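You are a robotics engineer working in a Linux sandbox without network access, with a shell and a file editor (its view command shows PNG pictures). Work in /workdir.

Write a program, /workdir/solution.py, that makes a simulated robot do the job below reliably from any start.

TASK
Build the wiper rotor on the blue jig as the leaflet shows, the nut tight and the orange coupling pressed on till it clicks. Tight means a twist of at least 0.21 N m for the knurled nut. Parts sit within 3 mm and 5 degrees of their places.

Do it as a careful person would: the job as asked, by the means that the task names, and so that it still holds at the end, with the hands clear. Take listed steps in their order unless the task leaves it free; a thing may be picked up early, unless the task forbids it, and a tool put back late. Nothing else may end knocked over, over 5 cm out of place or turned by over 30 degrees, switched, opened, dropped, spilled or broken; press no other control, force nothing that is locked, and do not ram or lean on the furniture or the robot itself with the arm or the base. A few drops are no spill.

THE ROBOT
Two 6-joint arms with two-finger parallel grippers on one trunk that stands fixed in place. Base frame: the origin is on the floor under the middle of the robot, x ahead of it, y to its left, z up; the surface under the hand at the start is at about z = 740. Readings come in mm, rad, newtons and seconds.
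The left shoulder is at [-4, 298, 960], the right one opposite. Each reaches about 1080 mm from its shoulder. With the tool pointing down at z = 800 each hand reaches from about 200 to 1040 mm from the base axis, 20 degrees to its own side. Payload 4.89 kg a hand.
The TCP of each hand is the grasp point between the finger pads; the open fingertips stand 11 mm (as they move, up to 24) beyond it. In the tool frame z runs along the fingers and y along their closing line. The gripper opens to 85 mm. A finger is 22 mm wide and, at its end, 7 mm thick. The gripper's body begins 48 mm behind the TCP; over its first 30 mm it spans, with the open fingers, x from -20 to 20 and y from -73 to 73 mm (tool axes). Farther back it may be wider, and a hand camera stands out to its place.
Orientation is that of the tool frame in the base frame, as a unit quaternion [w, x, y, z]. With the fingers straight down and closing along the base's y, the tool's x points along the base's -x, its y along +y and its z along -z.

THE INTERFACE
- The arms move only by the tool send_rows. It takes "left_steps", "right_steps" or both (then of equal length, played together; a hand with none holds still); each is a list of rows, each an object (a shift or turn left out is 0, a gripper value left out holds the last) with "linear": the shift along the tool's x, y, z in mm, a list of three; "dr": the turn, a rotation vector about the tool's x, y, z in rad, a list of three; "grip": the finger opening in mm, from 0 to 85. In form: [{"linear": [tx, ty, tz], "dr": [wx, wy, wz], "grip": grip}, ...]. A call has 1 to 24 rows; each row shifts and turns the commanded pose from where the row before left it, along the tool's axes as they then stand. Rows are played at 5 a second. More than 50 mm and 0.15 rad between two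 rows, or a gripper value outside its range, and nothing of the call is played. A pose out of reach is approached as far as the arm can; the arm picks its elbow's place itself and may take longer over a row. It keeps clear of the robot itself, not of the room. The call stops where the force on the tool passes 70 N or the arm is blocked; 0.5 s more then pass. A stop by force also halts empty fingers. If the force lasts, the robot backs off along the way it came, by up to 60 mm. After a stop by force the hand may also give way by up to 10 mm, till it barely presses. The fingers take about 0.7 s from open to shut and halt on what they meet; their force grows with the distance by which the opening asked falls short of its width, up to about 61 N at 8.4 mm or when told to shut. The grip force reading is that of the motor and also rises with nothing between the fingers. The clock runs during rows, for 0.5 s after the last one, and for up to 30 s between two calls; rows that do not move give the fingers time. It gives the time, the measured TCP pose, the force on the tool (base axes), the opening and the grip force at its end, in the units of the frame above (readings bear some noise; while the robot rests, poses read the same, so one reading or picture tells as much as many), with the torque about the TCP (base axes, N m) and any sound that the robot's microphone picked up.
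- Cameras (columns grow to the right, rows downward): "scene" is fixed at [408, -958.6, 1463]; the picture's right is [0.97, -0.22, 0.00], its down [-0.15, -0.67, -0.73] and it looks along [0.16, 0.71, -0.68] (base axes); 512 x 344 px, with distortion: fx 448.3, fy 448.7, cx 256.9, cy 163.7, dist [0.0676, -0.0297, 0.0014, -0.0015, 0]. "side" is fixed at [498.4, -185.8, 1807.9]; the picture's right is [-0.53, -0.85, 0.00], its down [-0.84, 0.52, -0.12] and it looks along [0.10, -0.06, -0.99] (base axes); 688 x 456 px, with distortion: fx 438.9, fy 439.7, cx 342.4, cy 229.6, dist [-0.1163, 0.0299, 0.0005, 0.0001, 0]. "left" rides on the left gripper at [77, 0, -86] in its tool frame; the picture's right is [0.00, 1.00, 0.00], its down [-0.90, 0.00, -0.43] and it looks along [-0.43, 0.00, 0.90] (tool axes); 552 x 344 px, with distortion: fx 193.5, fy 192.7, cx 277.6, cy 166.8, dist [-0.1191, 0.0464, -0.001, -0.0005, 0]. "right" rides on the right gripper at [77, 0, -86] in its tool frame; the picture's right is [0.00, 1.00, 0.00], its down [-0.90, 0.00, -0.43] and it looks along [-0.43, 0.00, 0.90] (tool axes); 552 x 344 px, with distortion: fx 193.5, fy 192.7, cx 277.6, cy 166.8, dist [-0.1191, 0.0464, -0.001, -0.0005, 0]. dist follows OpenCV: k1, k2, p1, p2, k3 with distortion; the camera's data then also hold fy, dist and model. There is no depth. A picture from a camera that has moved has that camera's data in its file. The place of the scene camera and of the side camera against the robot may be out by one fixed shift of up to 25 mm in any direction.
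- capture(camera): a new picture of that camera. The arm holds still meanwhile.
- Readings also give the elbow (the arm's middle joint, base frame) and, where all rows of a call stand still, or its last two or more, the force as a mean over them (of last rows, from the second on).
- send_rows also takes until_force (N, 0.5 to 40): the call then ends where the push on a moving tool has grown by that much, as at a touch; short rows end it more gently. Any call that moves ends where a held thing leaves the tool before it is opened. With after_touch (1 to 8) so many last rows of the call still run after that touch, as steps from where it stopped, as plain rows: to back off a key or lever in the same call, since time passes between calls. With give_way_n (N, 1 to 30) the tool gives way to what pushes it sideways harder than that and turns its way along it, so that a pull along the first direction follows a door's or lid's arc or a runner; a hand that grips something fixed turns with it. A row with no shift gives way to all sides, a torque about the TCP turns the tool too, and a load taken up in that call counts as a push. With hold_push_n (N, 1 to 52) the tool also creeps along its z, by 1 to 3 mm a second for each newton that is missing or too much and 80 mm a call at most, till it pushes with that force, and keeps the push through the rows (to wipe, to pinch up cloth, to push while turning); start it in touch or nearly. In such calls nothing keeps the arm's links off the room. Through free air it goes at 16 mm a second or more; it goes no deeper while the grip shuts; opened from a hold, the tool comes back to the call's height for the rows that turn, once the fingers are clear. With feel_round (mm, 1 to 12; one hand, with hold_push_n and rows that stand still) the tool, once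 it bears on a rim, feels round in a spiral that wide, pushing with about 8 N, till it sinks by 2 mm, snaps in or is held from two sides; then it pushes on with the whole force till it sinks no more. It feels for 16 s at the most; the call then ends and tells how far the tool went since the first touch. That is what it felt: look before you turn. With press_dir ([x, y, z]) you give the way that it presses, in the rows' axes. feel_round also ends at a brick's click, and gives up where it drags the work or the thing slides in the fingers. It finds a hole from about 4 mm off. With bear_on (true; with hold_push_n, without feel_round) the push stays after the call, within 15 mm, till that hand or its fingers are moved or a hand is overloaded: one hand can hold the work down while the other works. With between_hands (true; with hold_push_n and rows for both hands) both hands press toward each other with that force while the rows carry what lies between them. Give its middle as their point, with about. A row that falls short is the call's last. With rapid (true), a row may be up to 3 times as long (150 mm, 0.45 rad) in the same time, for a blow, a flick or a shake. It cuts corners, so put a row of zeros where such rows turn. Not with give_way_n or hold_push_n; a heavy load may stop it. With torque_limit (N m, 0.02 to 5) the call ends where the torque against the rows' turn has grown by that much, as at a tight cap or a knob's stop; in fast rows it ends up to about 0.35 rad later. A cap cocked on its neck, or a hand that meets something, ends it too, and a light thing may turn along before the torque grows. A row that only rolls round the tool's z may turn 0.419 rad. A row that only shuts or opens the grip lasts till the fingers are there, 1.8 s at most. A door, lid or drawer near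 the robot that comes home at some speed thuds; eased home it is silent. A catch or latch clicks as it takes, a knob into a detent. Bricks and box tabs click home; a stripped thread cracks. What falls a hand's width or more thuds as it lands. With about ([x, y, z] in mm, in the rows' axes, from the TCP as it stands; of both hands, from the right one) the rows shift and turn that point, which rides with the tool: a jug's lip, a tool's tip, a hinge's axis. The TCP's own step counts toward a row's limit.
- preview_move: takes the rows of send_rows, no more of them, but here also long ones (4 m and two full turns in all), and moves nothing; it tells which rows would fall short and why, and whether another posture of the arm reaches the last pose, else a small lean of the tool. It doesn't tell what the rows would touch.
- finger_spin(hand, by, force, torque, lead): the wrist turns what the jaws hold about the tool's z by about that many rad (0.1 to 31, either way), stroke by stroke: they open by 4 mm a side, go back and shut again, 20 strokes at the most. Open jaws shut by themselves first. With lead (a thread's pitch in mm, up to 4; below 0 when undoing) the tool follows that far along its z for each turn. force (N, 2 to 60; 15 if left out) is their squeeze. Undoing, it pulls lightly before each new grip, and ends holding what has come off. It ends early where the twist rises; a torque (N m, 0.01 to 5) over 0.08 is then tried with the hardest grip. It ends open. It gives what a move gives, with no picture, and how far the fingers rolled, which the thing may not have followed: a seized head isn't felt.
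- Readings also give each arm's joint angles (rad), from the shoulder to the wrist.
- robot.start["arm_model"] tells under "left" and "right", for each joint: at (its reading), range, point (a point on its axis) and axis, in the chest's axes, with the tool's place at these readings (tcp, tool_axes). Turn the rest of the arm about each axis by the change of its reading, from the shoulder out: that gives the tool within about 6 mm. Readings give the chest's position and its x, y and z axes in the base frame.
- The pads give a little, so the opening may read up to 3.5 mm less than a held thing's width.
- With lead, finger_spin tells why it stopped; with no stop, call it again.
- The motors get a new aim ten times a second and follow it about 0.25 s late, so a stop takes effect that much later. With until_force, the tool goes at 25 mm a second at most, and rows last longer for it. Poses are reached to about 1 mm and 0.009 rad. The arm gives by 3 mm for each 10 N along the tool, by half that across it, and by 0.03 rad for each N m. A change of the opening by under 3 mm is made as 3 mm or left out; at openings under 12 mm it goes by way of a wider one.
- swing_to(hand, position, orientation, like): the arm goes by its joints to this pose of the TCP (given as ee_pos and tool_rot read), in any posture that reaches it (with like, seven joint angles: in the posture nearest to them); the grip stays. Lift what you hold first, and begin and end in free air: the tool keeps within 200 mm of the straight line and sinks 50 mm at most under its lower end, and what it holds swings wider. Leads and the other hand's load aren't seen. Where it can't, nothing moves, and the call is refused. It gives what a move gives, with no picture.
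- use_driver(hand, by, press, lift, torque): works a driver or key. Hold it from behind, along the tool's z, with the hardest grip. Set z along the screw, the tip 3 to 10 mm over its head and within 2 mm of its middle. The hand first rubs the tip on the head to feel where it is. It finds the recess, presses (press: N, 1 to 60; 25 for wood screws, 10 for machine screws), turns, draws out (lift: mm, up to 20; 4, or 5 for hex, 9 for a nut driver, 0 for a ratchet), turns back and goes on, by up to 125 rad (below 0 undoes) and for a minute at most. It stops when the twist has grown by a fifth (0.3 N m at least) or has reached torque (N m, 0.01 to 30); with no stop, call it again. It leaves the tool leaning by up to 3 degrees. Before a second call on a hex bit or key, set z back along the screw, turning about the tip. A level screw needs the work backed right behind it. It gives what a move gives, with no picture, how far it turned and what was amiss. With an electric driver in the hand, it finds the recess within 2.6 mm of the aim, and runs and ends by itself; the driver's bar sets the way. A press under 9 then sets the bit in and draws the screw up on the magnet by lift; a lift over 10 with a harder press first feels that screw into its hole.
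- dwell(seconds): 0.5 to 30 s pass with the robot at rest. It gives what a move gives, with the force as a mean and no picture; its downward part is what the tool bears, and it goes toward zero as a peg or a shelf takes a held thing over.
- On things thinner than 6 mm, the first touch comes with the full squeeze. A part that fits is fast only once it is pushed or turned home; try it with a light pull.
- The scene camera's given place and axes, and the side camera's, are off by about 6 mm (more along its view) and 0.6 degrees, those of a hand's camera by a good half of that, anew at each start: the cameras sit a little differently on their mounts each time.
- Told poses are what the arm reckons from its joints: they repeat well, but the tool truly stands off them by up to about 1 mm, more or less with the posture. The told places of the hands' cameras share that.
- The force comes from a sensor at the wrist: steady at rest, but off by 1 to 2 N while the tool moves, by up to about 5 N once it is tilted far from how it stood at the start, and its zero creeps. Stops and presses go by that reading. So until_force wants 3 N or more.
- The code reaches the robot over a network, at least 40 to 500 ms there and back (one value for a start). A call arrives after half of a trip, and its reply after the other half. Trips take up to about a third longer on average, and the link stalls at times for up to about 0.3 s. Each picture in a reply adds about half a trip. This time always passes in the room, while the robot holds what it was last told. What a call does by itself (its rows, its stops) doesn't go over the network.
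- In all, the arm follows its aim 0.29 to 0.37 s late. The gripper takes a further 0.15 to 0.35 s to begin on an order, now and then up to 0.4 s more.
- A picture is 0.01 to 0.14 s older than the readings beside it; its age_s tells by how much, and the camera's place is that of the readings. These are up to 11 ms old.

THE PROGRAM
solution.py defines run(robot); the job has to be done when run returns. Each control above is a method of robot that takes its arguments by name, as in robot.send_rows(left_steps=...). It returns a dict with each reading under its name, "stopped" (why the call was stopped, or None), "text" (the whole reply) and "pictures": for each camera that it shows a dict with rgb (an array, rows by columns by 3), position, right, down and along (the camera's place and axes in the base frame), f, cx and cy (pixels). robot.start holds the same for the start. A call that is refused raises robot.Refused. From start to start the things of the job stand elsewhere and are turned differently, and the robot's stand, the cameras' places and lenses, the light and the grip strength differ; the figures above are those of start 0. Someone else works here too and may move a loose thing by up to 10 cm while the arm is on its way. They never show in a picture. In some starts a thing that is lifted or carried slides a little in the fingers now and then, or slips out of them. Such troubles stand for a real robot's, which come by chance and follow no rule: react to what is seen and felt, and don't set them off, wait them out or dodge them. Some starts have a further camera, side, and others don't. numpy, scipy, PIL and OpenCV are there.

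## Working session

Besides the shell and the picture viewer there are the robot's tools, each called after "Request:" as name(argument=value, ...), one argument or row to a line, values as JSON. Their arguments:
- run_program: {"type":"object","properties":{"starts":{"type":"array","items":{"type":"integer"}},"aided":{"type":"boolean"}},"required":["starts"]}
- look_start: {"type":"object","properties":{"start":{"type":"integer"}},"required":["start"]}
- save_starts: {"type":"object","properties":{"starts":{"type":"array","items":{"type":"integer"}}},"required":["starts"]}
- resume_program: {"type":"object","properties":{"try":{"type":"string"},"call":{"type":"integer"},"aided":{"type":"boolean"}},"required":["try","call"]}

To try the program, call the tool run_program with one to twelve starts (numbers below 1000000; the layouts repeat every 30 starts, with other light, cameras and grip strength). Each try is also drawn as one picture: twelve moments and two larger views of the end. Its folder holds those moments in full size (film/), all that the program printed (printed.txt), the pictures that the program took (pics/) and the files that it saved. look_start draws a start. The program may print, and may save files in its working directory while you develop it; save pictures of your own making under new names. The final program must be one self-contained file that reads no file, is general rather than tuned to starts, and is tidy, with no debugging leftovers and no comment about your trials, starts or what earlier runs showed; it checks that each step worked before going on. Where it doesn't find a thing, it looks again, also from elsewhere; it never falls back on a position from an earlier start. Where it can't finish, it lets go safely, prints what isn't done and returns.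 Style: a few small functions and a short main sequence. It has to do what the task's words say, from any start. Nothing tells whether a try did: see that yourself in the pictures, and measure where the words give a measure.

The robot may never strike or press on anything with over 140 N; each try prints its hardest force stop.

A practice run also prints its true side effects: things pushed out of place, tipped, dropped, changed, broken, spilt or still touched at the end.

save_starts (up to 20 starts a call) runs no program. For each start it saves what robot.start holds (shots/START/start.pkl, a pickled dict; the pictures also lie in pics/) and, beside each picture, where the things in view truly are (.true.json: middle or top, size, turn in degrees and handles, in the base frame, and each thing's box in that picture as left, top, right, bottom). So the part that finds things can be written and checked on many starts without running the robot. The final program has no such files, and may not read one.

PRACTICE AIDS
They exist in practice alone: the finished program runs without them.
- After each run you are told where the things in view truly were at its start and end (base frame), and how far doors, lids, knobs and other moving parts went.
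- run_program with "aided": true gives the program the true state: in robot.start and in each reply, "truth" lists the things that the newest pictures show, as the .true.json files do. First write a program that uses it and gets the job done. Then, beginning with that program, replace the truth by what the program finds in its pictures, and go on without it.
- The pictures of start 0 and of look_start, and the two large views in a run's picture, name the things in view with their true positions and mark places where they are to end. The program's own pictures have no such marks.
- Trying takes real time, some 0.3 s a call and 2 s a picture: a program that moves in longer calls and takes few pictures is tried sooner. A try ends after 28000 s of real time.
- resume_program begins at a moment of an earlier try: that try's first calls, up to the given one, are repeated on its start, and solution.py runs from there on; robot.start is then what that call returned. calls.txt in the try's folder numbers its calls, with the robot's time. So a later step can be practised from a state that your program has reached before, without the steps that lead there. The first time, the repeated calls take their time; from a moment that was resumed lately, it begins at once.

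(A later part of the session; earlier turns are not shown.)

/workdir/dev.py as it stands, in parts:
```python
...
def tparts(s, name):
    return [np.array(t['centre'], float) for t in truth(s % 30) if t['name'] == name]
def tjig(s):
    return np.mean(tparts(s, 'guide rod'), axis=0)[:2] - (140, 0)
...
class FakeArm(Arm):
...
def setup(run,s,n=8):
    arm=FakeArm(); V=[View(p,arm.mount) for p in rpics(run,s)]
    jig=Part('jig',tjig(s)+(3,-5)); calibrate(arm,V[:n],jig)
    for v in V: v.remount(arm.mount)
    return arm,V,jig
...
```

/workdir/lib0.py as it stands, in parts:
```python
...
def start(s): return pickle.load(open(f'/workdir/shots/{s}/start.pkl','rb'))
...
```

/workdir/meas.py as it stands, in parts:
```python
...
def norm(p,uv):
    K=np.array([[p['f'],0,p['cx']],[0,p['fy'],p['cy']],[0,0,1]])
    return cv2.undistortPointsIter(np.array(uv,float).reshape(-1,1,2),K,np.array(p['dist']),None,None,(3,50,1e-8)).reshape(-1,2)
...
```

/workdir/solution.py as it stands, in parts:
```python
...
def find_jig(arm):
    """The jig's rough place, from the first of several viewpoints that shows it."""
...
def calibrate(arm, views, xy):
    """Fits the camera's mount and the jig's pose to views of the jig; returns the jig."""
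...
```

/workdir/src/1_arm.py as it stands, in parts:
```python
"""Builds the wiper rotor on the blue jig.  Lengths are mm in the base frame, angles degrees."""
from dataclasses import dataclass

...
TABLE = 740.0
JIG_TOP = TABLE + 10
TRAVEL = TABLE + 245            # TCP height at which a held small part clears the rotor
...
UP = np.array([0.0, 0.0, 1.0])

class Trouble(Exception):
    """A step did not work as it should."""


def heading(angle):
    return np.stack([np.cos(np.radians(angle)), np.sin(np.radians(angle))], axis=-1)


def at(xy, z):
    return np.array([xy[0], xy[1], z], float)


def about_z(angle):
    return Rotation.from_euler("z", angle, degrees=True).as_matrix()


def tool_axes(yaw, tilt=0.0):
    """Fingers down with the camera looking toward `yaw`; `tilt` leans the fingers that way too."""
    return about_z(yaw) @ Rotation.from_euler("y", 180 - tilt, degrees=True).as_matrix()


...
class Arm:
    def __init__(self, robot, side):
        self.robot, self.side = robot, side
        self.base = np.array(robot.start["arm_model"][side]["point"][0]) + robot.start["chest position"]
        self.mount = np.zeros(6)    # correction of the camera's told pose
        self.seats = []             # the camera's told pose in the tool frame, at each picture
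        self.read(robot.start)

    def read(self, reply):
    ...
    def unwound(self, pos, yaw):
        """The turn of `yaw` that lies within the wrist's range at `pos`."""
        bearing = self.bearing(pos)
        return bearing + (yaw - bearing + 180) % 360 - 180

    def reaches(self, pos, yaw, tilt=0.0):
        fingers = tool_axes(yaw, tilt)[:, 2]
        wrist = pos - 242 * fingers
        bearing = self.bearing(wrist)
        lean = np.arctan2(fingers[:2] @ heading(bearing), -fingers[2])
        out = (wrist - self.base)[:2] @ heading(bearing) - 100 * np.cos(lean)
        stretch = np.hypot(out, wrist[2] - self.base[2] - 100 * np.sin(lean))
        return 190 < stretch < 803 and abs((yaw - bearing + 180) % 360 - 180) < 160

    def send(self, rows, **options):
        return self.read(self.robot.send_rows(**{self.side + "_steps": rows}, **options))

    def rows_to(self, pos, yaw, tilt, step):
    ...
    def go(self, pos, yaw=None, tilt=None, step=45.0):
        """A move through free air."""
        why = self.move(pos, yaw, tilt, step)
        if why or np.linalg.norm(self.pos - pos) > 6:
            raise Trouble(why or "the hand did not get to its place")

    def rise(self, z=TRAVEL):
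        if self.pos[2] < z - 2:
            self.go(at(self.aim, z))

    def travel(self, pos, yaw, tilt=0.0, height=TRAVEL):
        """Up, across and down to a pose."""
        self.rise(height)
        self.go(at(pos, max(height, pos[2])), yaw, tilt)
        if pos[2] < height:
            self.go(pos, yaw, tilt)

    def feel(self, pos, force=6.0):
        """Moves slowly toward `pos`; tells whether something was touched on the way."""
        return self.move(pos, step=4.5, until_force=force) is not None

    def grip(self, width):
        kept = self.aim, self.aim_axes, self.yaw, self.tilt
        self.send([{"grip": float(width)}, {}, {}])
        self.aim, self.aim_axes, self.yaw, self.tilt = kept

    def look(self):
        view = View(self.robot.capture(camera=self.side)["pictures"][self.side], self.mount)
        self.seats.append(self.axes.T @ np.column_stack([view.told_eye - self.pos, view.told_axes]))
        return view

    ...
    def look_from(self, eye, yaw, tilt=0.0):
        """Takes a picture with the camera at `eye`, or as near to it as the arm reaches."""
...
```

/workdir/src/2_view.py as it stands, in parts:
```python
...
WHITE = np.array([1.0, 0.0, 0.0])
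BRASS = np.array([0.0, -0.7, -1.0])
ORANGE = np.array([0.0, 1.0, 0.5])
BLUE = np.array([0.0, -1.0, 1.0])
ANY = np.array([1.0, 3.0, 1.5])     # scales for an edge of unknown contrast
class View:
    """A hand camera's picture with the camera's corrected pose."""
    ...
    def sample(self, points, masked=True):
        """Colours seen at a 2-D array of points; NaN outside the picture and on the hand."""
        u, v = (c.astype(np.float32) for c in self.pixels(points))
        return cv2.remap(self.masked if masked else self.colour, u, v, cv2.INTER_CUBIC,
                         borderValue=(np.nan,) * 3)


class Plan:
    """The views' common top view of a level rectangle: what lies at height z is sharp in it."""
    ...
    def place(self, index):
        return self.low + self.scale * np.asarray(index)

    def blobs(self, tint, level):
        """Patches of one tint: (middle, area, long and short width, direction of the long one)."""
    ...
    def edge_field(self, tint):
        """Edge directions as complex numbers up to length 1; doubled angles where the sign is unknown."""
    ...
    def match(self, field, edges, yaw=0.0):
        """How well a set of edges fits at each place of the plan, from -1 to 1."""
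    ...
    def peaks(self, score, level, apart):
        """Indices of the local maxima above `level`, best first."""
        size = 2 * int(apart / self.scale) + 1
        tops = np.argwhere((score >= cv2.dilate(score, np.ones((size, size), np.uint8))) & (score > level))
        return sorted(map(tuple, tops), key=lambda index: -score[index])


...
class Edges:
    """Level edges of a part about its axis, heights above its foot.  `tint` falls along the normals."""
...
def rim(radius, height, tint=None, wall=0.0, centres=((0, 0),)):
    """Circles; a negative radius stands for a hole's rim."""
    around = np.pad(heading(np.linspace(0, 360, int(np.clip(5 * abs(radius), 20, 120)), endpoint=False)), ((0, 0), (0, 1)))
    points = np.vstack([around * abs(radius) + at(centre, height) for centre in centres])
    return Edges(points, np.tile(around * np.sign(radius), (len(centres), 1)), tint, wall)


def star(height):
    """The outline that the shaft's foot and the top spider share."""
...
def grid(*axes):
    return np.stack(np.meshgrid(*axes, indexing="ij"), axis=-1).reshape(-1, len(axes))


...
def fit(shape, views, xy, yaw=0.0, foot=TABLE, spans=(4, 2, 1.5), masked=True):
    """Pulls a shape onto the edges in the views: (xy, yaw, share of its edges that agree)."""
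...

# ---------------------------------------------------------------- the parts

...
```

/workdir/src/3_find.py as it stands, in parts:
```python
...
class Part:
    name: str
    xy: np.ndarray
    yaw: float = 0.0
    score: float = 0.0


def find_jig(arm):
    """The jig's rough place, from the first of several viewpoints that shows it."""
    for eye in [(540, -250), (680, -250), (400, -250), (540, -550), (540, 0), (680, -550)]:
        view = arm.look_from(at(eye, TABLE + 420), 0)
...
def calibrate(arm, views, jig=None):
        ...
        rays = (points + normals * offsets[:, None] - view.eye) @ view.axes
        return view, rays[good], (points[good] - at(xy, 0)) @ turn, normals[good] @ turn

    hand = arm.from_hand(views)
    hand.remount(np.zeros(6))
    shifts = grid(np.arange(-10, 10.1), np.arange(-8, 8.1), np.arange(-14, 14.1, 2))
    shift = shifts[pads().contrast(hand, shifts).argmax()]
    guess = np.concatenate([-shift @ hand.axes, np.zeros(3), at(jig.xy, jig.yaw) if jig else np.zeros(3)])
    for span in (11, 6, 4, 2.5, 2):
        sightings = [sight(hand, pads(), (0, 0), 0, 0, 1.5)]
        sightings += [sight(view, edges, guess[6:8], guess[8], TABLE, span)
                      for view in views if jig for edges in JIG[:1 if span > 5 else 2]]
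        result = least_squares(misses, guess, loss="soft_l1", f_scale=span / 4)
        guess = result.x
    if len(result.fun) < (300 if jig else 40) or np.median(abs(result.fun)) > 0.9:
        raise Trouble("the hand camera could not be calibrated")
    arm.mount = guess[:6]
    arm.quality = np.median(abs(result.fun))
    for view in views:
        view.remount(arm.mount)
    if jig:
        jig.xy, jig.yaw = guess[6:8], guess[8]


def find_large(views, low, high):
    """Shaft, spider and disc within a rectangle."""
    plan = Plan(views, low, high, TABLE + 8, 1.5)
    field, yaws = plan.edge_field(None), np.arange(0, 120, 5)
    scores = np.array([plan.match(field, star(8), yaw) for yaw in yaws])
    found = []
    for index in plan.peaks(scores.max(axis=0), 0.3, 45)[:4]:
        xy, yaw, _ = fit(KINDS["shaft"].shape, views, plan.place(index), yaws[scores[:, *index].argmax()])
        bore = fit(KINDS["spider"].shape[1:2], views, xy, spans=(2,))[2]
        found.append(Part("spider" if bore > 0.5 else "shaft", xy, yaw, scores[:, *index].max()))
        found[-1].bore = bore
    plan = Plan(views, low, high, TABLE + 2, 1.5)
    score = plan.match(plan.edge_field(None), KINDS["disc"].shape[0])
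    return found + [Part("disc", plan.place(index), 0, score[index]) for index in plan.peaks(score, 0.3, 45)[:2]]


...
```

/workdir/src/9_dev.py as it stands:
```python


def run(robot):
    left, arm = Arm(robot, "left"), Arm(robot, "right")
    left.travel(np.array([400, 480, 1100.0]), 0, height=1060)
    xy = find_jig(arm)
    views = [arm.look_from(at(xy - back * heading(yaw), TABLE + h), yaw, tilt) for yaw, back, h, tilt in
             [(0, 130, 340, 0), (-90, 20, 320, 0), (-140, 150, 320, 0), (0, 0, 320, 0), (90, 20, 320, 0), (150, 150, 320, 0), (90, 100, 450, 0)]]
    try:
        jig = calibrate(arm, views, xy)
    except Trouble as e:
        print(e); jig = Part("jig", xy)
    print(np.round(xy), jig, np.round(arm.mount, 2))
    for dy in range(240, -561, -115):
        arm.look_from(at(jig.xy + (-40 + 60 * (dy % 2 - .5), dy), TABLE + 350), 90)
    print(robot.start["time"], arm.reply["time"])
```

```bash
cd /workdir && python3 - <<'EOF'
s=open('/workdir/src/1_arm.py').read()
a=s.index('    def reaches('); b=s.index('    def send(')
s=s[:a]+'''    def wrist(self, pos, yaw, tilt):
        """Points along the wrist's links with the hand at a pose, or None where that is out of reach."""
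        fingers = tool_axes(yaw, tilt)[:, 2]
        middle = pos - 242 * fingers
        bearing = self.bearing(middle)
        lean = np.arctan2(fingers[:2] @ heading(bearing), -fingers[2])
        bend = middle - 100 * at(np.cos(lean) * heading(bearing), np.sin(lean))
        stretch = np.hypot((bend - self.base)[:2] @ heading(bearing), bend[2] - self.base[2])
        if not 150 < stretch < 803 or abs((yaw - bearing + 180) % 360 - 180) > 160:
            return None
        forearm = bend + at(170 * heading(bearing + (90 if self.side == "left" else -90)), 0)
        return np.vstack([np.linspace(middle, bend, 4), np.linspace(bend, forearm, 6)])

    def reaches(self, pos, yaw, tilt=0.0):
        return self.wrist(pos, yaw, tilt) is not None

'''+s[b:]
s=s.replace('''class Trouble(Exception):
    """A step did not work as it should."""
''','''class Trouble(Exception):
    """A step did not work as it should."""


class Lost(Trouble):
    """A part is not where it was thought to be."""
''')
s=s.replace('''        return self.read(self.robot.send_rows(**{self.side + "_steps": rows}, **options))
''','''        reply = self.read(self.robot.send_rows(**{self.side + "_steps": rows}, **options))
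        log(self, rows, options)  # DBG
        return reply
''')
s=s.replace('''        view = View(self.robot.capture(camera=self.side)["pictures"][self.side], self.mount)
''','''        reply = self.robot.capture(camera=self.side)
        view = View(reply["pictures"][self.side], self.mount)
        log_look(self, reply)  # DBG
''')
open('/workdir/src/1_arm.py','w').write(s)

s=open('/workdir/src/2_view.py').read()
a=s.index('# ---------------------------------------------------------------- the parts')
s=s[:a]+'''def bar_scores(views, feet, tips, radius):
    """How clearly a round bar shows in the views, from 0 to 1, for each pair of ends."""
    axis = np.linspace(feet, tips, 24, axis=1)
    scores = []
    for view in views:
        side = np.cross(view.eye - axis, (tips - feet)[:, None])
        side /= np.linalg.norm(side, axis=2, keepdims=True)
        gap = 0.7 * np.linalg.norm(view.eye - axis.mean(axis=(0, 1))) / view.picture["f"]
        for sign in (-1, 1):
            step = view.sample(axis + sign * (radius + gap) * side) - view.sample(axis + sign * (radius - gap) * side)
            step = np.linalg.norm(step.reshape(len(axis), 4, 6, 3).mean(axis=2) * ANY, axis=2)
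            scores.append(step / (step + 0.12))
    scores = np.concatenate(scores, axis=1)
    return np.nansum(scores, axis=1) / np.maximum(np.isfinite(scores).sum(axis=1), 8)


def find_tip(views, foot, length, bare, play=14):
    """Where the tip of a rod that stands at `foot` leans to, seen above the height `bare`: (xy, score)."""
    lean = np.zeros(2)
    for reach, count in ((play, 29), (1.2, 13)):
        leans = lean + grid(*[np.linspace(-reach, reach, count)] * 2)
        rods = np.column_stack([leans, np.full(len(leans), length)])
        scores = bar_scores(views, foot + rods * (bare - foot[2]) / length, foot + rods * (1 - 4 / length), 4)
        lean = leans[scores.argmax()]
    return foot[:2] + lean, scores.max()


# ---------------------------------------------------------------- the parts

ARMS = (0, 120, 240)
SOCKETS = 48 * heading(ARMS)
BOLTS = 70 * heading((60, 180, 300))
JIG = [rim(81.1, 6.5, BLUE, wall=np.nan), rim(5.6, 12.3, WHITE, centres=BOLTS)]
RACK = [rim(4.5, 6, WHITE, centres=[(0, -75), (0, 75)])]
RACK_SLOTS = np.array([(0, 0), (0, 45), (0, -45)])
LEAFLET = Edges(grid([0], np.arange(-210, 211, 6), [0]), np.tile([-1, 0, 0], (71, 1)), WHITE)


@dataclass
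class Kind:
    shape: list
    radius: float
    height: float
    width: float        # between the fingers
    hang: float         # from the TCP down to the part's foot


KINDS = {
    "shaft": Kind([star(8)], 60, 184, 11.6, 159),
    "rod": Kind([], 4, 134, 8, 132),
    "bush": Kind([rim(9, 11.5, BRASS, wall=11.5), rim(-4.6, 11.5, WHITE)], 9, 12, 17.8, 26.5),
    "roller": Kind([rim(12, 30.5, WHITE), rim(-4.6, 30.5, WHITE)], 12, 32, 23.7, 42),
    "spider": Kind([star(7.5), rim(-7, 18, WHITE), rim(-4.4, 7.5, centres=SOCKETS)], 60, 18, 30, 33.5),
    "disc": Kind([rim(49.4, 2), rim(-7, 13, WHITE)], 50, 13, 28, 29),
    "nut": Kind([rim(15.7, 11.5, BRASS, wall=11.5), rim(-7, 11.5, WHITE)], 16, 12, 32, 26),
    "coupling": Kind([rim(13, 19.5, ORANGE, wall=19.5)], 13, 27, 25.7, 29),
}

# The leaflet's order: the part, its rod (None on the shaft), and the height of its foot when it is in place.
STEPS = ([("shaft", None, JIG_TOP)]
         + [(name, rod, JIG_TOP + height)
            for name, height in [("rod", 4), ("bush", 16), ("roller", 28), ("roller", 60), ("roller", 92)]
            for rod in range(3)]
         + [(name, None, JIG_TOP + height)
            for name, height in [("spider", 126), ("disc", 144), ("nut", 157), ("coupling", 169)]])
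ROD_FOOT, ROD_TIP, SHAFT_TIP = JIG_TOP + 4, JIG_TOP + 138, JIG_TOP + 184
'''
open('/workdir/src/2_view.py','w').write(s)

s=open('/workdir/src/3_find.py').read()
s=s.replace('''    score: float = 0.0
''','''    score: float = 0.0

    def around(self, points):
        """Points given about the part's own axis, on the table."""
        return self.xy + points @ about_z(self.yaw)[:2, :2].T
''')
s=s.replace('''    for span in (11, 6, 4, 2.5, 2):
''','''    for span in (11, 6, 4, 2.5, 2):
        if jig and span == 4:
            yaws = np.arange(-60, 60.0)
            bolts = np.array([[at(xy, JIG_TOP + 2) for xy in Part("jig", guess[6:8], a).around(BOLTS)] for a in yaws])
            guess[8] = yaws[np.nansum([view.sample(bolts)[..., 0] for view in views], axis=(0, 2)).argmax()]
''')
s=s.replace("    arm.quality = np.median(abs(result.fun))\n","    note('mount', arm.mount, np.median(abs(result.fun)), guess[6:])  # DBG\n")
a=s.index('def find_large')
s=s[:a]+'''def find_rack(views, jig):
    """The rack, turned so that its x points away from the jig, and the leaflet's lower edge behind it."""
    plan = Plan(views, jig.xy - 300, jig.xy + 300, TABLE + 3, 2.0)
    for xy, _, long, short, direction in plan.blobs(-WHITE, 0.6):
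        if 150 < long < 185 and 22 < short < 70:
            away = direction + 90 * np.sign(heading(direction + 90) @ (xy - jig.xy))
            xy, yaw, share = fit(RACK, views, xy - heading(away) * (short - 32) / 2, away, spans=(7, 4, 2))
            if share > 0.3:
                break
    else:
        raise Trouble("the rack of rods was not found")
    plan = Plan(views, xy - 330, xy + 330, TABLE + 3, 3.0)
    field, yaws = plan.edge_field(WHITE), yaw + np.arange(-8, 8.1)
    scores = np.array([plan.match(field, LEAFLET, a) for a in yaws])
    best, *index = np.unravel_index(scores.argmax(), scores.shape)
    return Part("rack", xy, yaw, share), Part("leaflet", plan.place(index), yaws[best], scores.max())


def near(views, xy, count=5):
    return sorted(views, key=lambda view: np.linalg.norm(view.eye - at(xy, TABLE)))[:count]


def find_large(views, low, high):
    """Shafts, spiders and discs within a rectangle."""
    plan = Plan(views, low, high, TABLE + 8, 1.5)
    field, yaws = plan.edge_field(None), np.arange(0, 120, 5)
    scores = np.array([plan.match(field, star(8), yaw) for yaw in yaws])
    found = []
    for index in plan.peaks(scores.max(axis=0), 0.42, 45):
        score = scores[(slice(None),) + index]
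        xy, yaw, _ = fit(KINDS["shaft"].shape, near(views, plan.place(index)), plan.place(index), yaws[score.argmax()])
        stem = bar_scores(near(views, xy), at(xy, TABLE + 45)[None], at(xy, TABLE + 120)[None], 8)[0]
        note('star', xy, score.max(), stem)  # DBG
        found.append(Part("shaft" if stem > 0.35 else "spider", xy, yaw, score.max()))
    plan = Plan(views, low, high, TABLE + 2, 1.5)
    score = plan.match(plan.edge_field(None), KINDS["disc"].shape[0])
    return found + [Part("disc", plan.place(index), 0, score[index]) for index in plan.peaks(score, 0.42, 45)]


def find_small(views, low, high):
    """Rollers, bushes, nuts and couplings within a rectangle."""
    plan = Plan(views, low, high, TABLE + 30.5, 1.5)
    field = plan.edge_field(WHITE)
    score = np.minimum(*(plan.match(field, edges) for edges in KINDS["roller"].shape))
    found = [Part("roller", plan.place(index), 0, score[index]) for index in plan.peaks(score, 0.72, 15)]
    plan = Plan(views, low, high, TABLE + 7, 1.5)
    for name, tint, level, least, most in [("bush", BRASS, 0.2, 11, 25), ("nut", BRASS, 0.2, 26, 42),
                                           ("coupling", ORANGE, 0.25, 20, 46)]:
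        for xy, _, long, short, _ in plan.blobs(tint, level):
            if least < short and long < most:
                xy, _, share = fit(KINDS[name].shape, near(views, xy), xy)
                found.append(Part(name, xy, 0, share))
    return found
'''
open('/workdir/src/3_find.py','w').write(s)
open('/workdir/src/7_debug.py','w').write('''

_LOG = {"call": 0, "pics": []}


def note(*things):
    def short(x):
        if isinstance(x, Part):
            return "%s %s yaw %.1f sc %.2f" % (x.name, np.round(x.xy, 1), x.yaw, x.score)
        return np.round(x, 2).tolist() if isinstance(x, (np.ndarray, float, np.floating)) else x
    print("#%d" % _LOG["call"], *[short(x) for x in things])


def log(arm, rows, options):
    _LOG["call"] += 1
    r = arm.reply
    heard = [line for line in r["text"].split("\\n") if line.startswith("heard")]
    if r["stopped"] or heard:
        note("   ", arm.side, arm.pos, "F", arm.force, "w", arm.width, heard, (r["stopped"] or "")[:110])


def log_look(arm, reply):
    _LOG["call"] += 1
    import pickle
    _LOG["pics"].append(dict(call=_LOG["call"], side=arm.side, pos=arm.pos, axes=arm.axes, yaw=arm.yaw, tilt=arm.tilt, width=arm.width,
                             mount=arm.mount, truth=reply.get("truth"), tag=_LOG.get("tag")))
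    pickle.dump(_LOG["pics"], open("looks.pkl", "wb"))


def tag(*what):
    _LOG["tag"] = what
''')
EOF
cat > t8.py <<'EOF'
from dev import *
import time
for s in (0,1,6,11):
    arm,V,jig=setup(14,s); print(s,jig.xy-tjig(s))
    low,high=jig.xy+(-320,-500),jig.xy+(260,480)
    t=time.time(); rack,leaf=find_rack(V,jig); note(rack,leaf,rack.xy-tjig(s))
    for xy in rack.around(RACK_SLOTS):
        tip,sc=find_tip(near(V,xy,8),at(xy,744),134,790,8); note(tip-tjig(s),sc)
    L=find_large(V,low,high); S=find_small(V,low,high); print(round(time.time()-t,1))
    note(*[p for p in L+S if p.name!='roller'],len([p for p in S if p.name=='roller']))
EOF
python3 t8.py
```

```text
#0 mount [2.91, -1.51, -4.66, -0.19, 0.26, 0.14] 0.38 [724.5, -249.47, 0.06]
0 [-0.5   0.53]
#0 rack [ 863.6 -248.8] yaw 0.0 sc 0.39 leaflet [ 923.6 -200.8] yaw 0.0 sc 0.89 [138.56, 1.19]
#0 [140.85, 0.62] 0.7
#0 [140.46, 45.82] 0.66
#0 [140.86, -44.38] 0.65
#0 star [680.73, 19.34] 0.8399999737739563 0.22
#0 star [561.15, -99.99] 0.7900000214576721 0.65
3.8
#0 spider [680.7  19.3] yaw 117.7 sc 0.84 shaft [ 561.1 -100. ] yaw 4.7 sc 0.79 disc [829. -61.] yaw 0.0 sc 0.64 bush [ 862.4 -370.7] yaw 0.0 sc 0.29 bush [ 798.1 -336.4] yaw 0.0 sc 0.39 bush [ 515.1 -373.9] yaw 0.0 sc 0.30 nut [ 827.7 -589.5] yaw 0.0 sc 0.40 coupling [ 631.8 -285.3] yaw 0.0 sc 0.63 9
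#0 mount [3.82, -0.55, 1.95, -0.66, 0.33, 0.11] 0.39 [624.21, -199.2, -0.06]
1 [-0.79  0.8 ]
#0 rack [ 764.1 -198.6] yaw 0.8 sc 0.43 leaflet [ 806.1 -234.6] yaw -2.2 sc 0.88 [139.12, 1.42]
#0 [139.69, 1.05] 0.62
#0 [140.2, 46.04] 0.68
#0 [139.95, -43.95] 0.71
#0 star [539.97, -11.34] 0.75 0.7
#0 star [758.06, 131.02] 0.6800000071525574 0.14
3.5
#0 shaft [540.  -11.3] yaw 70.5 sc 0.75 spider [758.1 131. ] yaw 66.7 sc 0.68 disc [698.7 -12.2] yaw 0.0 sc 0.68 bush [ 677.3 -358.3] yaw 0.0 sc 0.35 bush [ 538.6 -238.3] yaw 0.0 sc 0.74 bush [ 495.7 -418.6] yaw 0.0 sc 0.50 nut [ 703.8 -423.6] yaw 0.0 sc 0.40 coupling [ 721.6 -525.5] yaw 0.0 sc 0.52 9
#0 mount [-4.7, 2.23, 4.12, 0.1, 0.37, -0.26] 0.39 [825.77, -198.95, -0.05]
6 [0.77 1.05]
#0 rack [ 964.9 -198.5] yaw 0.1 sc 0.35 leaflet [1015.9 -186.5] yaw 3.1 sc 0.91 [139.91, 1.5]
#0 [140.86, 0.56] 0.61
#0 [140.18, 45.93] 0.59
#0 [141.73, -45.21] 0.59
#0 star [634.68, -109.64] 0.7099999785423279 0.65
#0 star [648.22, 105.16] 0.6600000262260437 0.17
3.7
#0 shaft [ 634.7 -109.6] yaw 30.1 sc 0.71 spider [648.2 105.2] yaw 59.5 sc 0.66 disc [861.3  28.5] yaw 0.0 sc 0.57 bush [ 909.6 -149.6] yaw 0.0 sc 0.38 bush [ 895.5 -346.6] yaw 0.0 sc 0.31 bush [ 834.2 -310.9] yaw 0.0 sc 0.32 nut [ 791.  -106.9] yaw 0.0 sc 0.59 coupling [ 649.9 -292.4] yaw 0.0 sc 0.58 9
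#0 mount [0.99, -1.67, -2.31, -0.31, 0.67, 0.01] 0.38 [574.99, -299.61, 0.12]
11 [-0.01  0.39]
#0 rack [ 713.7 -299.2] yaw 0.0 sc 0.38 leaflet [ 761.7 -299.2] yaw 0.0 sc 0.92 [138.74, 0.84]
#0 [140.03, 1.61] 0.66
#0 [140.45, 45.27] 0.66
#0 [140.46, -44.16] 0.68
#0 star [615.68, 45.75] 0.6600000262260437 0.29
#0 star [415.82, 6.09] 0.5600000023841858 0.65
3.5
#0 spider [615.7  45.8] yaw 44.0 sc 0.66 shaft [415.8   6.1] yaw 36.0 sc 0.56 disc [ 595.5 -157.6] yaw 0.0 sc 0.82 bush [ 701.5 -178.1] yaw 0.0 sc 0.31 bush [ 629.2 -442.4] yaw 0.0 sc 0.33 bush [ 504.3 -517.9] yaw 0.0 sc 0.52 nut [ 509.4 -432.3] yaw 0.0 sc 0.44 coupling [ 682.  -562.9] yaw 0.0 sc 0.70 9
```

```bash
cd /workdir && python3 - <<'EOF'
s=open('/workdir/src/2_view.py').read()
s=s.replace('''RACK = [rim(4.5, 6, WHITE, centres=[(0, -75), (0, 75)])]
''','')
s=s.replace('''def find_tip(views, foot, length, bare, play=14):
    """Where the tip of a rod that stands at `foot` leans to, seen above the height `bare`: (xy, score)."""
    lean = np.zeros(2)
    for reach, count in ((play, 29), (1.2, 13)):
        leans = lean + grid(*[np.linspace(-reach, reach, count)] * 2)
        rods = np.column_stack([leans, np.full(len(leans), length)])
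        scores = bar_scores(views, foot + rods * (bare - foot[2]) / length, foot + rods * (1 - 4 / length), 4)
        lean = leans[scores.argmax()]
    return foot[:2] + lean, scores.max()
''','''def find_rod(views, foot, bare, leaning=True):
    """The tip of a rod that leans from `foot`, or stands upright near it, and is bare from a height on."""
    shift, length = np.zeros(2), KINDS["rod"].height
    for reach, count in ((14, 29), (1.2, 13)):
        shifts = shift + grid(*[np.linspace(-reach, reach, count)] * 2)
        ends = [foot + np.column_stack([shifts * (h / length if leaning else 1), np.full(len(shifts), h)])
                for h in (bare - foot[2], length - 4)]
        scores = bar_scores(views, *ends, 4)
        shift = shifts[scores.argmax()]
    return Part("rod", foot[:2] + shift, 0, scores.max())
''')
open('/workdir/src/2_view.py','w').write(s)
s=open('/workdir/src/3_find.py').read()
a=s.index('def find_rack'); b=s.index('def near(')
s=s[:a]+'''def find_rack(views, jig):
    """The rack, turned so that its x points away from the jig."""
    plan = Plan(views, jig.xy - 300, jig.xy + 300, TABLE + 3, 2.0)
    for xy, _, long, short, direction in plan.blobs(-WHITE, 0.6):
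        if 150 < long < 185 and 22 < short < 70:
            away = direction + 90 * np.sign(heading(direction + 90) @ (xy - jig.xy))
            return Part("rack", xy - heading(away) * (short - 32) / 2, (away + 180) % 360 - 180)
    raise Trouble("the rack of rods was not found")


def find_leaflet(views, rack):
    """The middle of the leaflet's lower edge, behind the rack."""
    plan = Plan(views, rack.xy - 330, rack.xy + 330, TABLE + 3, 3.0)
    field, yaws = plan.edge_field(WHITE), rack.yaw + np.arange(-8, 8.1)
    scores = np.array([plan.match(field, LEAFLET, yaw) for yaw in yaws])
    best, *index = np.unravel_index(scores.argmax(), scores.shape)
    return Part("leaflet", plan.place(index), yaws[best], scores.max())


'''+s[b:]
s=s.replace("stem > 0.35","stem > 0.46")
open('/workdir/src/3_find.py','w').write(s)

open('/workdir/src/4_bench.py','w').write('''

# ---------------------------------------------------------------- what stands where

def columns(places, radius, top):
    """Upright cylinders as rows of (x, y, radius, top)."""
    return np.array([(x, y, radius, top) for x, y in np.reshape(places, (-1, 2))]).reshape(-1, 4)


def bulk(part, foot=TABLE):
    """A part as columns."""
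    kind = KINDS[part.name]
    if part.name in ("shaft", "spider"):
        arms = part.around(np.vstack([SOCKETS, SOCKETS * 2 / 3]))
        return np.vstack([columns(arms, 12, foot + (16 if part.name == "shaft" else 8)), columns(part.xy, 21, foot + 8),
                          columns(part.xy, 8 if part.name == "shaft" else 15, foot + kind.height)])
    if part.name == "disc":
        return np.vstack([columns(part.xy, kind.radius, foot + 2), columns(part.xy, 14, foot + kind.height)])
    return columns(part.xy, kind.radius + 2 * (part.name == "rod"), foot + kind.height + 4 * (part.name == "rod"))


class Bench:
    """The arms, and what is known of the things on the table."""

    def __init__(self, robot):
        self.robot = robot
        self.left, self.arm = Arm(robot, "left"), Arm(robot, "right")
        self.jig = self.rack = self.leaflet = self.bare = None
        self.loose = []
        self.tips = []          # where the tips of the rods on the rotor lean to
        self.done = 0           # steps of the leaflet

    def seat(self, rod):
        return self.jig.xy if rod is None else self.jig.around(SOCKETS[rod])

    def obstacles(self, done=None, but=None):
        """Everything as columns, with so many steps done, but for one loose part."""
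        slope = [columns(self.leaflet.around(grid([back], np.arange(-205, 206, 20.5))), 12, TABLE + 1.73 * back)
                 for back in range(12, 160, 16)]
        return np.vstack([columns(self.jig.xy, 80.5, JIG_TOP), columns(self.jig.around(BOLTS), 6, JIG_TOP + 4),
                          columns(self.jig.xy, 44, JIG_TOP + 12), *slope,
                          columns(self.rack.around(grid([0], np.arange(-72, 73, 8))), 16.5, TABLE + 32)]
                         + [bulk(part) for part in self.loose if part is not but]
                         + [bulk(Part(name, self.seat(rod), self.jig.yaw), foot)
                            for name, rod, foot in STEPS[:self.done if done is None else done]])


def gap(points, obstacles):
    """The least distance from any of the points to any of the columns."""
    aside = np.linalg.norm(points[:, None, :2] - obstacles[:, :2], axis=2) - obstacles[:, 2]
    return np.maximum(aside, points[:, 2:] - obstacles[:, 3]).min(initial=99)


def underside(opening):
    """Points on the underside of the hand, in the tool frame."""
    half = opening / 2
    slabs = [(-11, 11, half, half + 7, 24), (-11, 11, half, half + 13, 18), (-14, 14, half, half + 30, -17),
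             (-19, 19, 0, half + 44, -45), (-19, 19, 0, 70, -66), (-53, 0, 0, 20, -80), (62, 97, 0, 14, -81),
             (-26, 26, 0, 37, -95), (0, 70, 0, 20, -100)]
    points = np.vstack([grid(np.linspace(x0, x1, int(x1 - x0) // 9 + 2), np.linspace(y0, y1, int(y1 - y0) // 9 + 2), [z])
                        for x0, x1, y0, y1, z in slabs])
    return np.vstack([points, points * (1, -1, 1)])


@dataclass
class Grasp:
    """How the hand holds a part that stands upright."""
    name: str
    tilt: float
    foot: np.ndarray        # the part's foot, from the TCP in the tool frame
    turn: float = 0.0       # the part's yaw less the hand's

    def pos(self, xy, foot, yaw):
        """Where the TCP is when the part's foot is at a given place."""
        return at(xy, foot) - tool_axes(yaw, self.tilt) @ self.foot

    @property
    def opening(self):
        return KINDS[self.name].width + 13


def grasps(name):
    """The ways to hold a part, the plainest first, each with what it costs in mm of clearance."""
    for tilt in (0, 10, -10, 18, -18, 26, 34):
        for aside in (0, -5, 5) if name == "bush" else (0,):
            pad = np.array([aside, 0, 18])
            below = KINDS[name].hang - 18 + (11 + abs(aside)) * abs(np.sin(np.radians(tilt)))
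            yield Grasp(name, tilt, pad - below * tool_axes(0, tilt)[2]), 2 * bool(tilt) + abs(tilt) / 10 + abs(aside) / 4


def clearances(arm, grasp, xy, foot, obstacles, yaws):
    """The room round the hand with a part's foot at a place, for each yaw; -99 where that is out of reach."""
    obstacles = obstacles[np.linalg.norm(obstacles[:, :2] - xy, axis=1) - obstacles[:, 2] < 300]
    close = obstacles[np.linalg.norm(obstacles[:, :2] - xy, axis=1) - obstacles[:, 2] < 170]
    hand, room = underside(grasp.opening), np.full(len(yaws), -99.0)
    for k, yaw in enumerate(yaws):
        pos = grasp.pos(xy, foot, yaw)
        wrist = arm.wrist(pos, yaw, grasp.tilt)
        if wrist is not None and arm.reaches(at(pos, TRAVEL), yaw, grasp.tilt):
            room[k] = min(gap(pos + hand @ tool_axes(yaw, grasp.tilt).T, close),
                          gap(wrist - 48 * UP, obstacles + (0, 0, 40, 0)))
    return room


def best_yaw(arm, grasp, xy, foot, obstacles, yaws=None):
    """The yaw that leaves the hand the most room, within reason, and winds the wrist least: (yaw, room)."""
    yaws = np.arange(-180, 180, 7.5) if yaws is None else yaws
    room = clearances(arm, grasp, xy, foot, obstacles, yaws)
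    best = np.argmax(np.minimum(room, 10) - abs(arm.unwound(xy, yaws) - arm.bearing(xy)) / 90)
    return yaws[best], room[best]


def plan_pick(arm, part, obstacles, upright=False, least=2.0):
    """The best way for an arm to take a loose part, as (grasp, yaw), or None."""
    best, value = None, -np.inf
    for grasp, cost in grasps(part.name):
        if 10 - cost > value and not (upright and grasp.tilt):
            yaw, room = best_yaw(arm, grasp, part.xy, TABLE + 4 * (part.name == "rod"), obstacles)
            if room >= least and min(room, 10) - cost > value:
                best, value = (grasp, yaw), min(room, 10) - cost
    return best
''')
EOF
cat >> dev.py <<'EOF'
class PlanArm(FakeArm):
    def __init__(self,side):
        FakeArm.__init__(self); S=start(0); self.side=side
        self.base=np.array(S["arm_model"][side]["point"][0])+S["chest position"]
def fakebench(s):
    b=Bench.__new__(Bench); b.arm=PlanArm('right'); b.left=PlanArm('left'); j=tjig(s)
    b.jig=Part('jig',j); b.rack=Part('rack',j+(140,0)); b.leaflet=Part('leaflet',j+(188,0)); b.done=0
    b.loose=[Part(n,c[:2]) for n,t in (('rod','guide rod'),('bush','thrust bush'),('roller','wiper roller')) for c in tparts(s,t)]
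    return b
EOF
cat > t10.py <<'EOF'
from dev import *
import time
for s in range(30):
    b=fakebench(s); out=[]; t=time.time(); allp=list(b.loose)
    for p in allp:
        done={'rod':1,'bush':6,'roller':15}[p.name]
        order=['rod','bush','roller']
        b.loose=[q for q in allp if order.index(q.name)>=order.index(p.name)]
        ob=b.obstacles(done,p); r=plan_pick(b.arm,p,ob,upright=p.name!='rod')
        if r is None:
            r1=plan_pick(b.arm,p,ob)
            b.loose=allp; r=plan_pick(b.arm,p,b.obstacles(0,p))
            out.append((p.name,(p.xy-b.jig.xy).astype(int).tolist(),'late',r1 and (r1[0].tilt,float(r1[1])),'early',r and (r[0].tilt,float(r[1]),round(float(best_yaw(b.arm,r[0],p.xy,740,b.obstacles(0,p))[1]),1))))
        elif r[0].tilt: out.append((p.name,r[0].tilt,float(r[1])))
    if out: print(s,round(time.time()-t,1),out)
EOF
python3 t10.py
```

```text
6 2.9 [('rod', 18, 7.5), ('rod', 18, 15.0), ('rod', 18, 0.0), ('bush', [84, 49], 'late', None, 'early', (18, 22.5, 10.2)), ('roller', [196, -298], 'late', (26, -15.0), 'early', (26, -15.0, 30.5)), ('roller', [130, -192], 'late', (10, -7.5), 'early', (10, -7.5, 43.1)), ('roller', [93, -61], 'late', (-10, 157.5), 'early', (18, 0.0, 11.1))]
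7 7.4 [('bush', [216, -188], 'late', None, 'early', None)]
9 6.3 [('bush', [92, 2], 'late', None, 'early', (18, 0.0, 6.8))]
13 5.3 [('bush', [93, -8], 'late', (26, 157.5), 'early', (18, -7.5, 7.8)), ('roller', [-41, 84], 'late', (18, -45.0), 'early', (0, 15.0, 8.0))]
26 2.1 [('rod', 18, 7.5), ('rod', 18, 15.0), ('rod', 18, 0.0), ('bush', [94, -1], 'late', None, 'early', (18, 0.0, 9.0)), ('roller', [96, -93], 'late', (10, 0.0), 'early', (10, 0.0, 15.7)), ('roller', [147, -236], 'late', (10, -7.5), 'early', (10, -7.5, 26.2))]
```

```bash
cd /workdir && python3 - <<'EOF'
s=open('/workdir/src/1_arm.py').read()
s=s.replace('''        self.read(robot.start)
''','''        self.held = None            # the Grasp on the part in the hand
        self.read(robot.start)
''')
s=s.replace('''        log(self, rows, options)  # DBG
        return reply
''','''        log(self, rows, options)  # DBG
        if self.held and self.width < KINDS[self.held.name].width - 4:
            name, self.held = self.held.name, None
            raise Lost(f"the {name} slipped out of the fingers")
        return reply
''')
open('/workdir/src/1_arm.py','w').write(s)
open('/workdir/src/5_handle.py','w').write('''

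# ---------------------------------------------------------------- looking round

def park(arm):
    arm.travel(at(arm.base + (360, 100 if arm.side == "left" else -100, 0), TABLE + 340), 0, height=TABLE + 280)


def look_round(bench, xy):
    """Pictures of a place from all sides."""
    return [bench.arm.look_from(at(xy - back * heading(yaw), TABLE + 330), yaw)
            for yaw, back in [(0, 130), (-140, 150), (-90, 20), (0, 0), (150, 150), (90, 20)]]


def survey(bench, views=()):
    """Lists the loose parts anew; where some are missing, it looks again from the other side."""
    arm, jig = bench.arm, bench.jig
    wanted = Counter(name for name, _, _ in STEPS[bench.done:])
    low, high = jig.xy - (330, 520), jig.xy + (300, 470)
    arm.rise()
    arm.grip(85)
    tag("survey")  # DBG
    for yaw, lane in [(90, -40), (-90, 40)]:
        stations = np.arange(-450, 250, 115) * np.sin(np.radians(yaw))
        views = list(views) + [arm.look_from(at(jig.xy + (lane + 40 * (-1) ** k, y), TABLE + 350), yaw)
                               for k, y in enumerate(stations[::-1])]
        found = [find_rod(near(views, xy, 8), at(xy, TABLE + 4), TABLE + 50, leaning=False)
                 for xy in bench.rack.around(RACK_SLOTS)]
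        note("rods", *found)  # DBG
        found = [rod for rod in found if rod.score > 0.45] + find_large(views, low, high) + find_small(views, low, high)
        found = [part for part in found if np.linalg.norm(part.xy - jig.xy) > 85]
        found.sort(key=lambda part: np.linalg.norm(part.xy - jig.xy))
        bench.loose = [part for name in wanted for part in [p for p in found if p.name == name][:wanted[name]]]
        note("found", *found)  # DBG
        if len(bench.loose) == sum(wanted.values()):
            break
    bench.bare = Plan(views, low, high, TABLE, 5.0)
    return views


def prepare(bench):
    """Finds the jig, calibrates the camera on it, and finds everything else."""
    park(bench.left)
    bench.jig = Part("jig", find_jig(bench.arm))
    views = look_round(bench, bench.jig.xy)
    calibrate(bench.arm, views, bench.jig)
    bench.rack = find_rack(views, bench.jig)
    bench.leaflet = find_leaflet(survey(bench, views), bench.rack)
    note(bench.jig, bench.rack, bench.leaflet)  # DBG


# ---------------------------------------------------------------- taking and putting

def pick(bench, arm, part, grasp, yaw):
    """Takes a loose part, after a close look at it."""
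    kind, foot = KINDS[part.name], TABLE + 4 * (part.name == "rod")
    arm.travel(at(grasp.pos(part.xy, foot, yaw), TRAVEL), yaw, grasp.tilt)
    arm.grip(grasp.opening)
    arm.go(grasp.pos(part.xy, foot + 40, yaw))
    tag("hover", part.name, part.xy, part.yaw)  # DBG
    if kind.shape:
        xy, part.yaw, share = fit(kind.shape, [arm.look()], part.xy, part.yaw)
        note("hover", part.name, xy, xy - part.xy, share, "yaw", yaw, "tilt", grasp.tilt)  # DBG
        if share < 0.4:
            raise Lost(f"the {part.name} is no longer where it was")
        part.xy = xy
    arm.look() if not kind.shape else None  # DBG
    pos = grasp.pos(part.xy, foot, yaw)
    arm.go(pos + 32 * UP, step=12)
    if arm.feel(pos) and arm.pos[2] > pos[2] + 2.5:
        raise Lost(f"something is in the way at the {part.name}")
    arm.grip(0)
    note("gripped", arm.pos, arm.pos - pos, arm.width, arm.reply[arm.side + "_grip_force"], arm.force)  # DBG
    if abs(arm.width - kind.width) > 2.5:
        arm.grip(grasp.opening)
        raise Lost(f"the fingers did not close on the {part.name}")
    grasp.turn = part.yaw - yaw
    arm.held = grasp
    bench.loose.remove(part)
    arm.go(pos + 40 * UP, step=12)
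    tag("lifted", part.name)  # DBG
    arm.look()  # DBG


def carry(arm, xy, foot, yaw):
    """Brings the held part's foot over a place.  The shaft hangs low enough to need no more lift."""
    height = TRAVEL - 40 * (arm.held.name == "shaft")
    arm.travel(arm.held.pos(xy, foot, yaw), yaw, arm.held.tilt, height)
    tag("over", arm.held.name, xy, foot)  # DBG
    arm.look()  # DBG


def foot_of(arm):
    return arm.pos + arm.axes @ arm.held.foot


def lower(arm, xy, foot):
    """Feels the held part down till its foot is at a height or it touches; returns the foot's height."""
    arm.feel(arm.held.pos(xy, foot, arm.yaw))
    note("lowered", foot_of(arm), "aim", xy, foot)  # DBG
    return foot_of(arm)[2]


def release(arm):
    opening, arm.held = arm.held.opening, None
    arm.grip(opening)
    arm.go(arm.aim + 45 * UP, step=15)
    arm.rise()


def free_spot(bench, arm, part):
    """A bare place, clear of everything, that `arm` reaches and the right hand reaches upright."""
    plan, obstacles = bench.bare, bench.obstacles(len(STEPS))
    plain = np.linalg.norm(np.nan_to_num(plan.colour, nan=1) * (1, 4, 2), axis=2) < 0.45
    spots = plan.place(np.argwhere(cv2.distanceTransform(plain.astype(np.uint8), cv2.DIST_L2, 5) * plan.scale
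                                   > KINDS[part.name].radius + 15))
    spots = np.array([xy for xy in spots[::7] if np.linalg.norm(xy - bench.jig.xy) > 150
                      and all(a.reaches(at(xy, TRAVEL + 30), a.bearing(xy)) for a in (arm, bench.arm))]).reshape(-1, 2)
    if not len(spots):
        raise Trouble(f"there is no free place for the {part.name}")
    room = np.array([gap(at(xy, TABLE - 99)[None], obstacles) for xy in spots]) - KINDS[part.name].radius
    return spots[np.argmax(np.minimum(room, 50) - np.linalg.norm(spots - part.xy, axis=1) / 15)]


def put_down(bench, arm):
    """Stands the held part on a free place on the table."""
    grasp = arm.held
    part = Part(grasp.name, foot_of(arm)[:2])
    part.xy = free_spot(bench, arm, part)
    yaw, _ = best_yaw(arm, grasp, part.xy, TABLE, bench.obstacles())
    part.yaw = yaw + grasp.turn
    note("put down", part)  # DBG
    carry(arm, part.xy, TABLE + 40, yaw)
    lower(arm, part.xy, TABLE - 4)
    release(arm)
    bench.loose.append(part)


def shift(bench, part):
    """Moves a part to where the right hand can take it upright; the left hand helps where it must."""
    for arm in (bench.arm, bench.left):
        way = plan_pick(arm, part, bench.obstacles(but=part))
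        if way:
            break
    else:
        raise Trouble(f"neither hand can get at the {part.name}")
    if arm is bench.left:
        park(bench.arm)
        arm.grip(85)
        calibrate(arm, [arm.look_from(at(part.xy - (150, y), TABLE + 330), 0) for y in (-120, -60, 0)])
    pick(bench, arm, part, *way)
    put_down(bench, arm)
    if arm is bench.left:
        park(arm)


def make_room(bench):
    """Shifts the parts that the right hand could not take upright once the rotor has grown."""
    for part in list(bench.loose):
        stage = max(k for k, step in enumerate(STEPS) if step[0] == part.name)
        if part.name not in ("shaft", "rod") and not plan_pick(bench.arm, part, bench.obstacles(stage, part, True), True):
            shift(bench, part)


def take(bench, name, goal):
    """Picks up the part of that name which is nearest to its goal."""
    for _ in range(3):
        parts = sorted((p for p in bench.loose if p.name == name), key=lambda p: np.linalg.norm(p.xy - goal))
        if not parts:
            raise Lost(f"no {name} was found")
        for part in parts:
            way = plan_pick(bench.arm, part, bench.obstacles(but=part), upright=name != "rod")
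            if way:
                return pick(bench, bench.arm, part, *way)
        shift(bench, parts[0])
    raise Trouble(f"the hand cannot get at the {name}")
''')
open('/workdir/src/6_steps.py','w').write('''

# ---------------------------------------------------------------- the steps

NUDGES = np.vstack([(0, 0), 2 * heading((0, 180, 90, 270)), 3.5 * heading((0, 180, 45, 225, 135, 315))])


def present(bench, rod, foot, above):
    """Brings the held part over its place, turned as it must sit and with room for the hand."""
    arm, grasp = bench.arm, bench.arm.held
    yaws = bench.jig.yaw - grasp.turn + np.array(ARMS) if grasp.name in ("shaft", "spider") else None
    seat, obstacles = bench.seat(rod), bench.obstacles()
    others = obstacles[np.linalg.norm(obstacles[:, :2] - seat, axis=1) > 1]
    yaw, room = best_yaw(arm, grasp, seat, foot, others, yaws)
    note("present", grasp.name, yaw, room)  # DBG
    if room < 0:
        raise Trouble(f"there is no room for the hand to fit the {grasp.name}")
    carry(arm, bench.tips[rod] if grasp.name in ("bush", "roller") else seat, above, yaw)


def enter(arm, xy, above, goal, play=2.5):
    """Lowers the held part to a height; where it catches, it is lifted and tried a little aside."""
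    for nudge in NUDGES @ about_z(arm.yaw)[:2, :2].T:
        arm.go(arm.held.pos(xy + nudge, above, arm.yaw), step=10)
        reached = lower(arm, xy + nudge, goal - 2)
        if reached < goal + play:
            return
        above = min(above, reached + 6)
        arm.go(arm.held.pos(xy + nudge, above, arm.yaw), step=10)
    raise Trouble(f"the {arm.held.name} does not go into its place")


def stand(bench, rod, foot):
    """The shaft between the jig's pins, or a rod into its socket."""
    present(bench, rod, foot, foot + 20)
    enter(bench.arm, bench.seat(rod), foot + 20, foot)
    release(bench.arm)


def thread(bench, rod, foot):
    """A bush or a roller over the tip of its rod, and down as far as the rod lets the hand go."""
    arm = bench.arm
    lowest = max(foot - 2, ROD_TIP - 43 - KINDS[arm.held.name].hang)
    present(bench, rod, lowest, ROD_TIP + 8)
    enter(arm, bench.tips[rod], ROD_TIP + 8, ROD_TIP - 12)
    arm.go(arm.held.pos(bench.seat(rod), ROD_TIP - 20, arm.yaw), step=3)
    lower(arm, bench.seat(rod), lowest)
    tag("threaded", arm.held.name, rod)  # DBG
    arm.look()  # DBG
    release(arm)


def slide_on(bench, rod, foot):
    """The spider or the disc down over the shaft."""
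    present(bench, rod, foot, SHAFT_TIP + 8)
    enter(bench.arm, bench.jig.xy, SHAFT_TIP + 8, foot)
    release(bench.arm)


def screw_on(bench, rod, foot):
    """The nut onto the thread, and down it till it is tight."""
    arm = bench.arm
    present(bench, rod, foot, SHAFT_TIP + 8)
    enter(arm, bench.jig.xy, SHAFT_TIP + 8, foot + 10)
    arm.held = None
    for _ in range(5):
        reply = arm.read(bench.robot.finger_spin(hand=arm.side, by=24, force=15, torque=0.32, lead=2.2))
        log(arm, [], {}); note("spin", arm.pos, reply.get("fingers rolled"), reply["text"][-90:])  # DBG
        if "rose to the torque" in reply["text"]:
            return arm.rise()
    raise Trouble("the nut did not come tight")


def press_on(bench, rod, foot):
    """The coupling onto the shaft's tip, and down till it clicks."""
    arm = bench.arm
    present(bench, rod, foot, SHAFT_TIP + 8)
    enter(arm, bench.jig.xy, SHAFT_TIP + 8, foot + 4)
    for push in (20, 30, 40, 50):
        reply = arm.send([{}] * 8, hold_push_n=push)
        note("press", push, foot_of(arm), arm.force)  # DBG
        if "heard:" in reply["text"]:
            return release(arm)
    raise Trouble("the coupling did not click")


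FITTING = {"shaft": stand, "rod": stand, "bush": thread, "roller": thread,
           "spider": slide_on, "disc": slide_on, "nut": screw_on, "coupling": press_on}


def inspect(bench, name, rod, foot):
    """Looks at the rotor: finds where its rods lean to, and tells whether a part is in its place."""
    arm = bench.arm
    arm.grip(85)
    tag("inspect", name, rod, foot)  # DBG
    views = [arm.look_from(at(bench.jig.xy + offset, TRAVEL + 86), 0) for offset in [(-45, 100), (-125, 0), (-45, -100)]]
    fitted, bench.tips = STEPS[:bench.done + 1], []
    for k in range(min(bench.done, 3)):
        bare = max([JIG_TOP + 16] + [z + KINDS[n].height for n, r, z in fitted if r == k and n != "rod"])
        found = find_rod(views, at(bench.seat(k), ROD_FOOT), min(bare + 3, ROD_TIP - 12))
        note("tip", k, found.xy - bench.seat(k), found.score)  # DBG
        bench.tips.append(found.xy)
    if name != "rod":
        xy, yaw, share = fit(KINDS[name].shape, views, bench.seat(rod), bench.jig.yaw, foot)
        note("in place", name, xy - bench.seat(rod), yaw, share)  # DBG
    return True


def attempt(bench, action):
    """Does something; where a part was not where it should be, it looks round and tries again."""
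    for _ in range(4):
        try:
            return action(bench)
        except Lost as why:
            print(f"{why}; looking again")
            failure = why
            bench.left.rise()
            park(bench.left)
            survey(bench)
    raise failure


def next_step(bench):
    name, rod, foot = STEPS[bench.done]
    note("STEP", bench.done, name, rod, bench.arm.reply["time"])  # DBG
    take(bench, name, bench.seat(rod))
    FITTING[name](bench, rod, foot)
    if not inspect(bench, name, rod, foot):
        raise Lost(f"the {name} is not in its place")
    bench.done += 1


def run(robot):
    bench = Bench(robot)
    try:
        prepare(bench)
        attempt(bench, make_room)
        while bench.done < len(STEPS):
            attempt(bench, next_step)
        print("The rotor is built, the nut is tight and the coupling has clicked.")
    except (Trouble, robot.Refused) as why:
        print(f"Stopped: {why}.  Not done:", ", ".join(name for name, _, _ in STEPS[bench.done:]))
''')
s=open('/workdir/src/4_bench.py').read()
s=s.replace('''    def obstacles(self, done=None, but=None):
        """Everything as columns, with so many steps done, but for one loose part."""
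''','''    def obstacles(self, done=None, but=None, used_up=False):
        """Everything but one loose part as columns, as it stands now or with so many steps done."""
        done = self.done if done is None else done
        needed = {name for name, _, _ in STEPS[done if used_up else 0:]}
''').replace("if part is not but]","if part is not but and part.name in needed]").replace("STEPS[:self.done if done is None else done]","STEPS[:done]")
open('/workdir/src/4_bench.py','w').write(s)
s=open('/workdir/src/1_arm.py').read()
s=s.replace("from dataclasses","from collections import Counter\nfrom dataclasses")
open('/workdir/src/1_arm.py','w').write(s)
EOF
mv src/9_dev.py src/old_dev.txt
cat > build.sh <<'EOF'
#!/bin/sh
# dev build (with debug lines); "./build.sh final" strips them
cd /workdir
if [ "$1" = final ]; then cat src/[1-6]_*.py | grep -v '# DBG' > solution.py
else cat src/[1-7]_*.py $1 > solution.py; fi
python3 -c "import solution"
EOF
./build.sh; wc -l solution.py
```

```text
1033 solution.py
```

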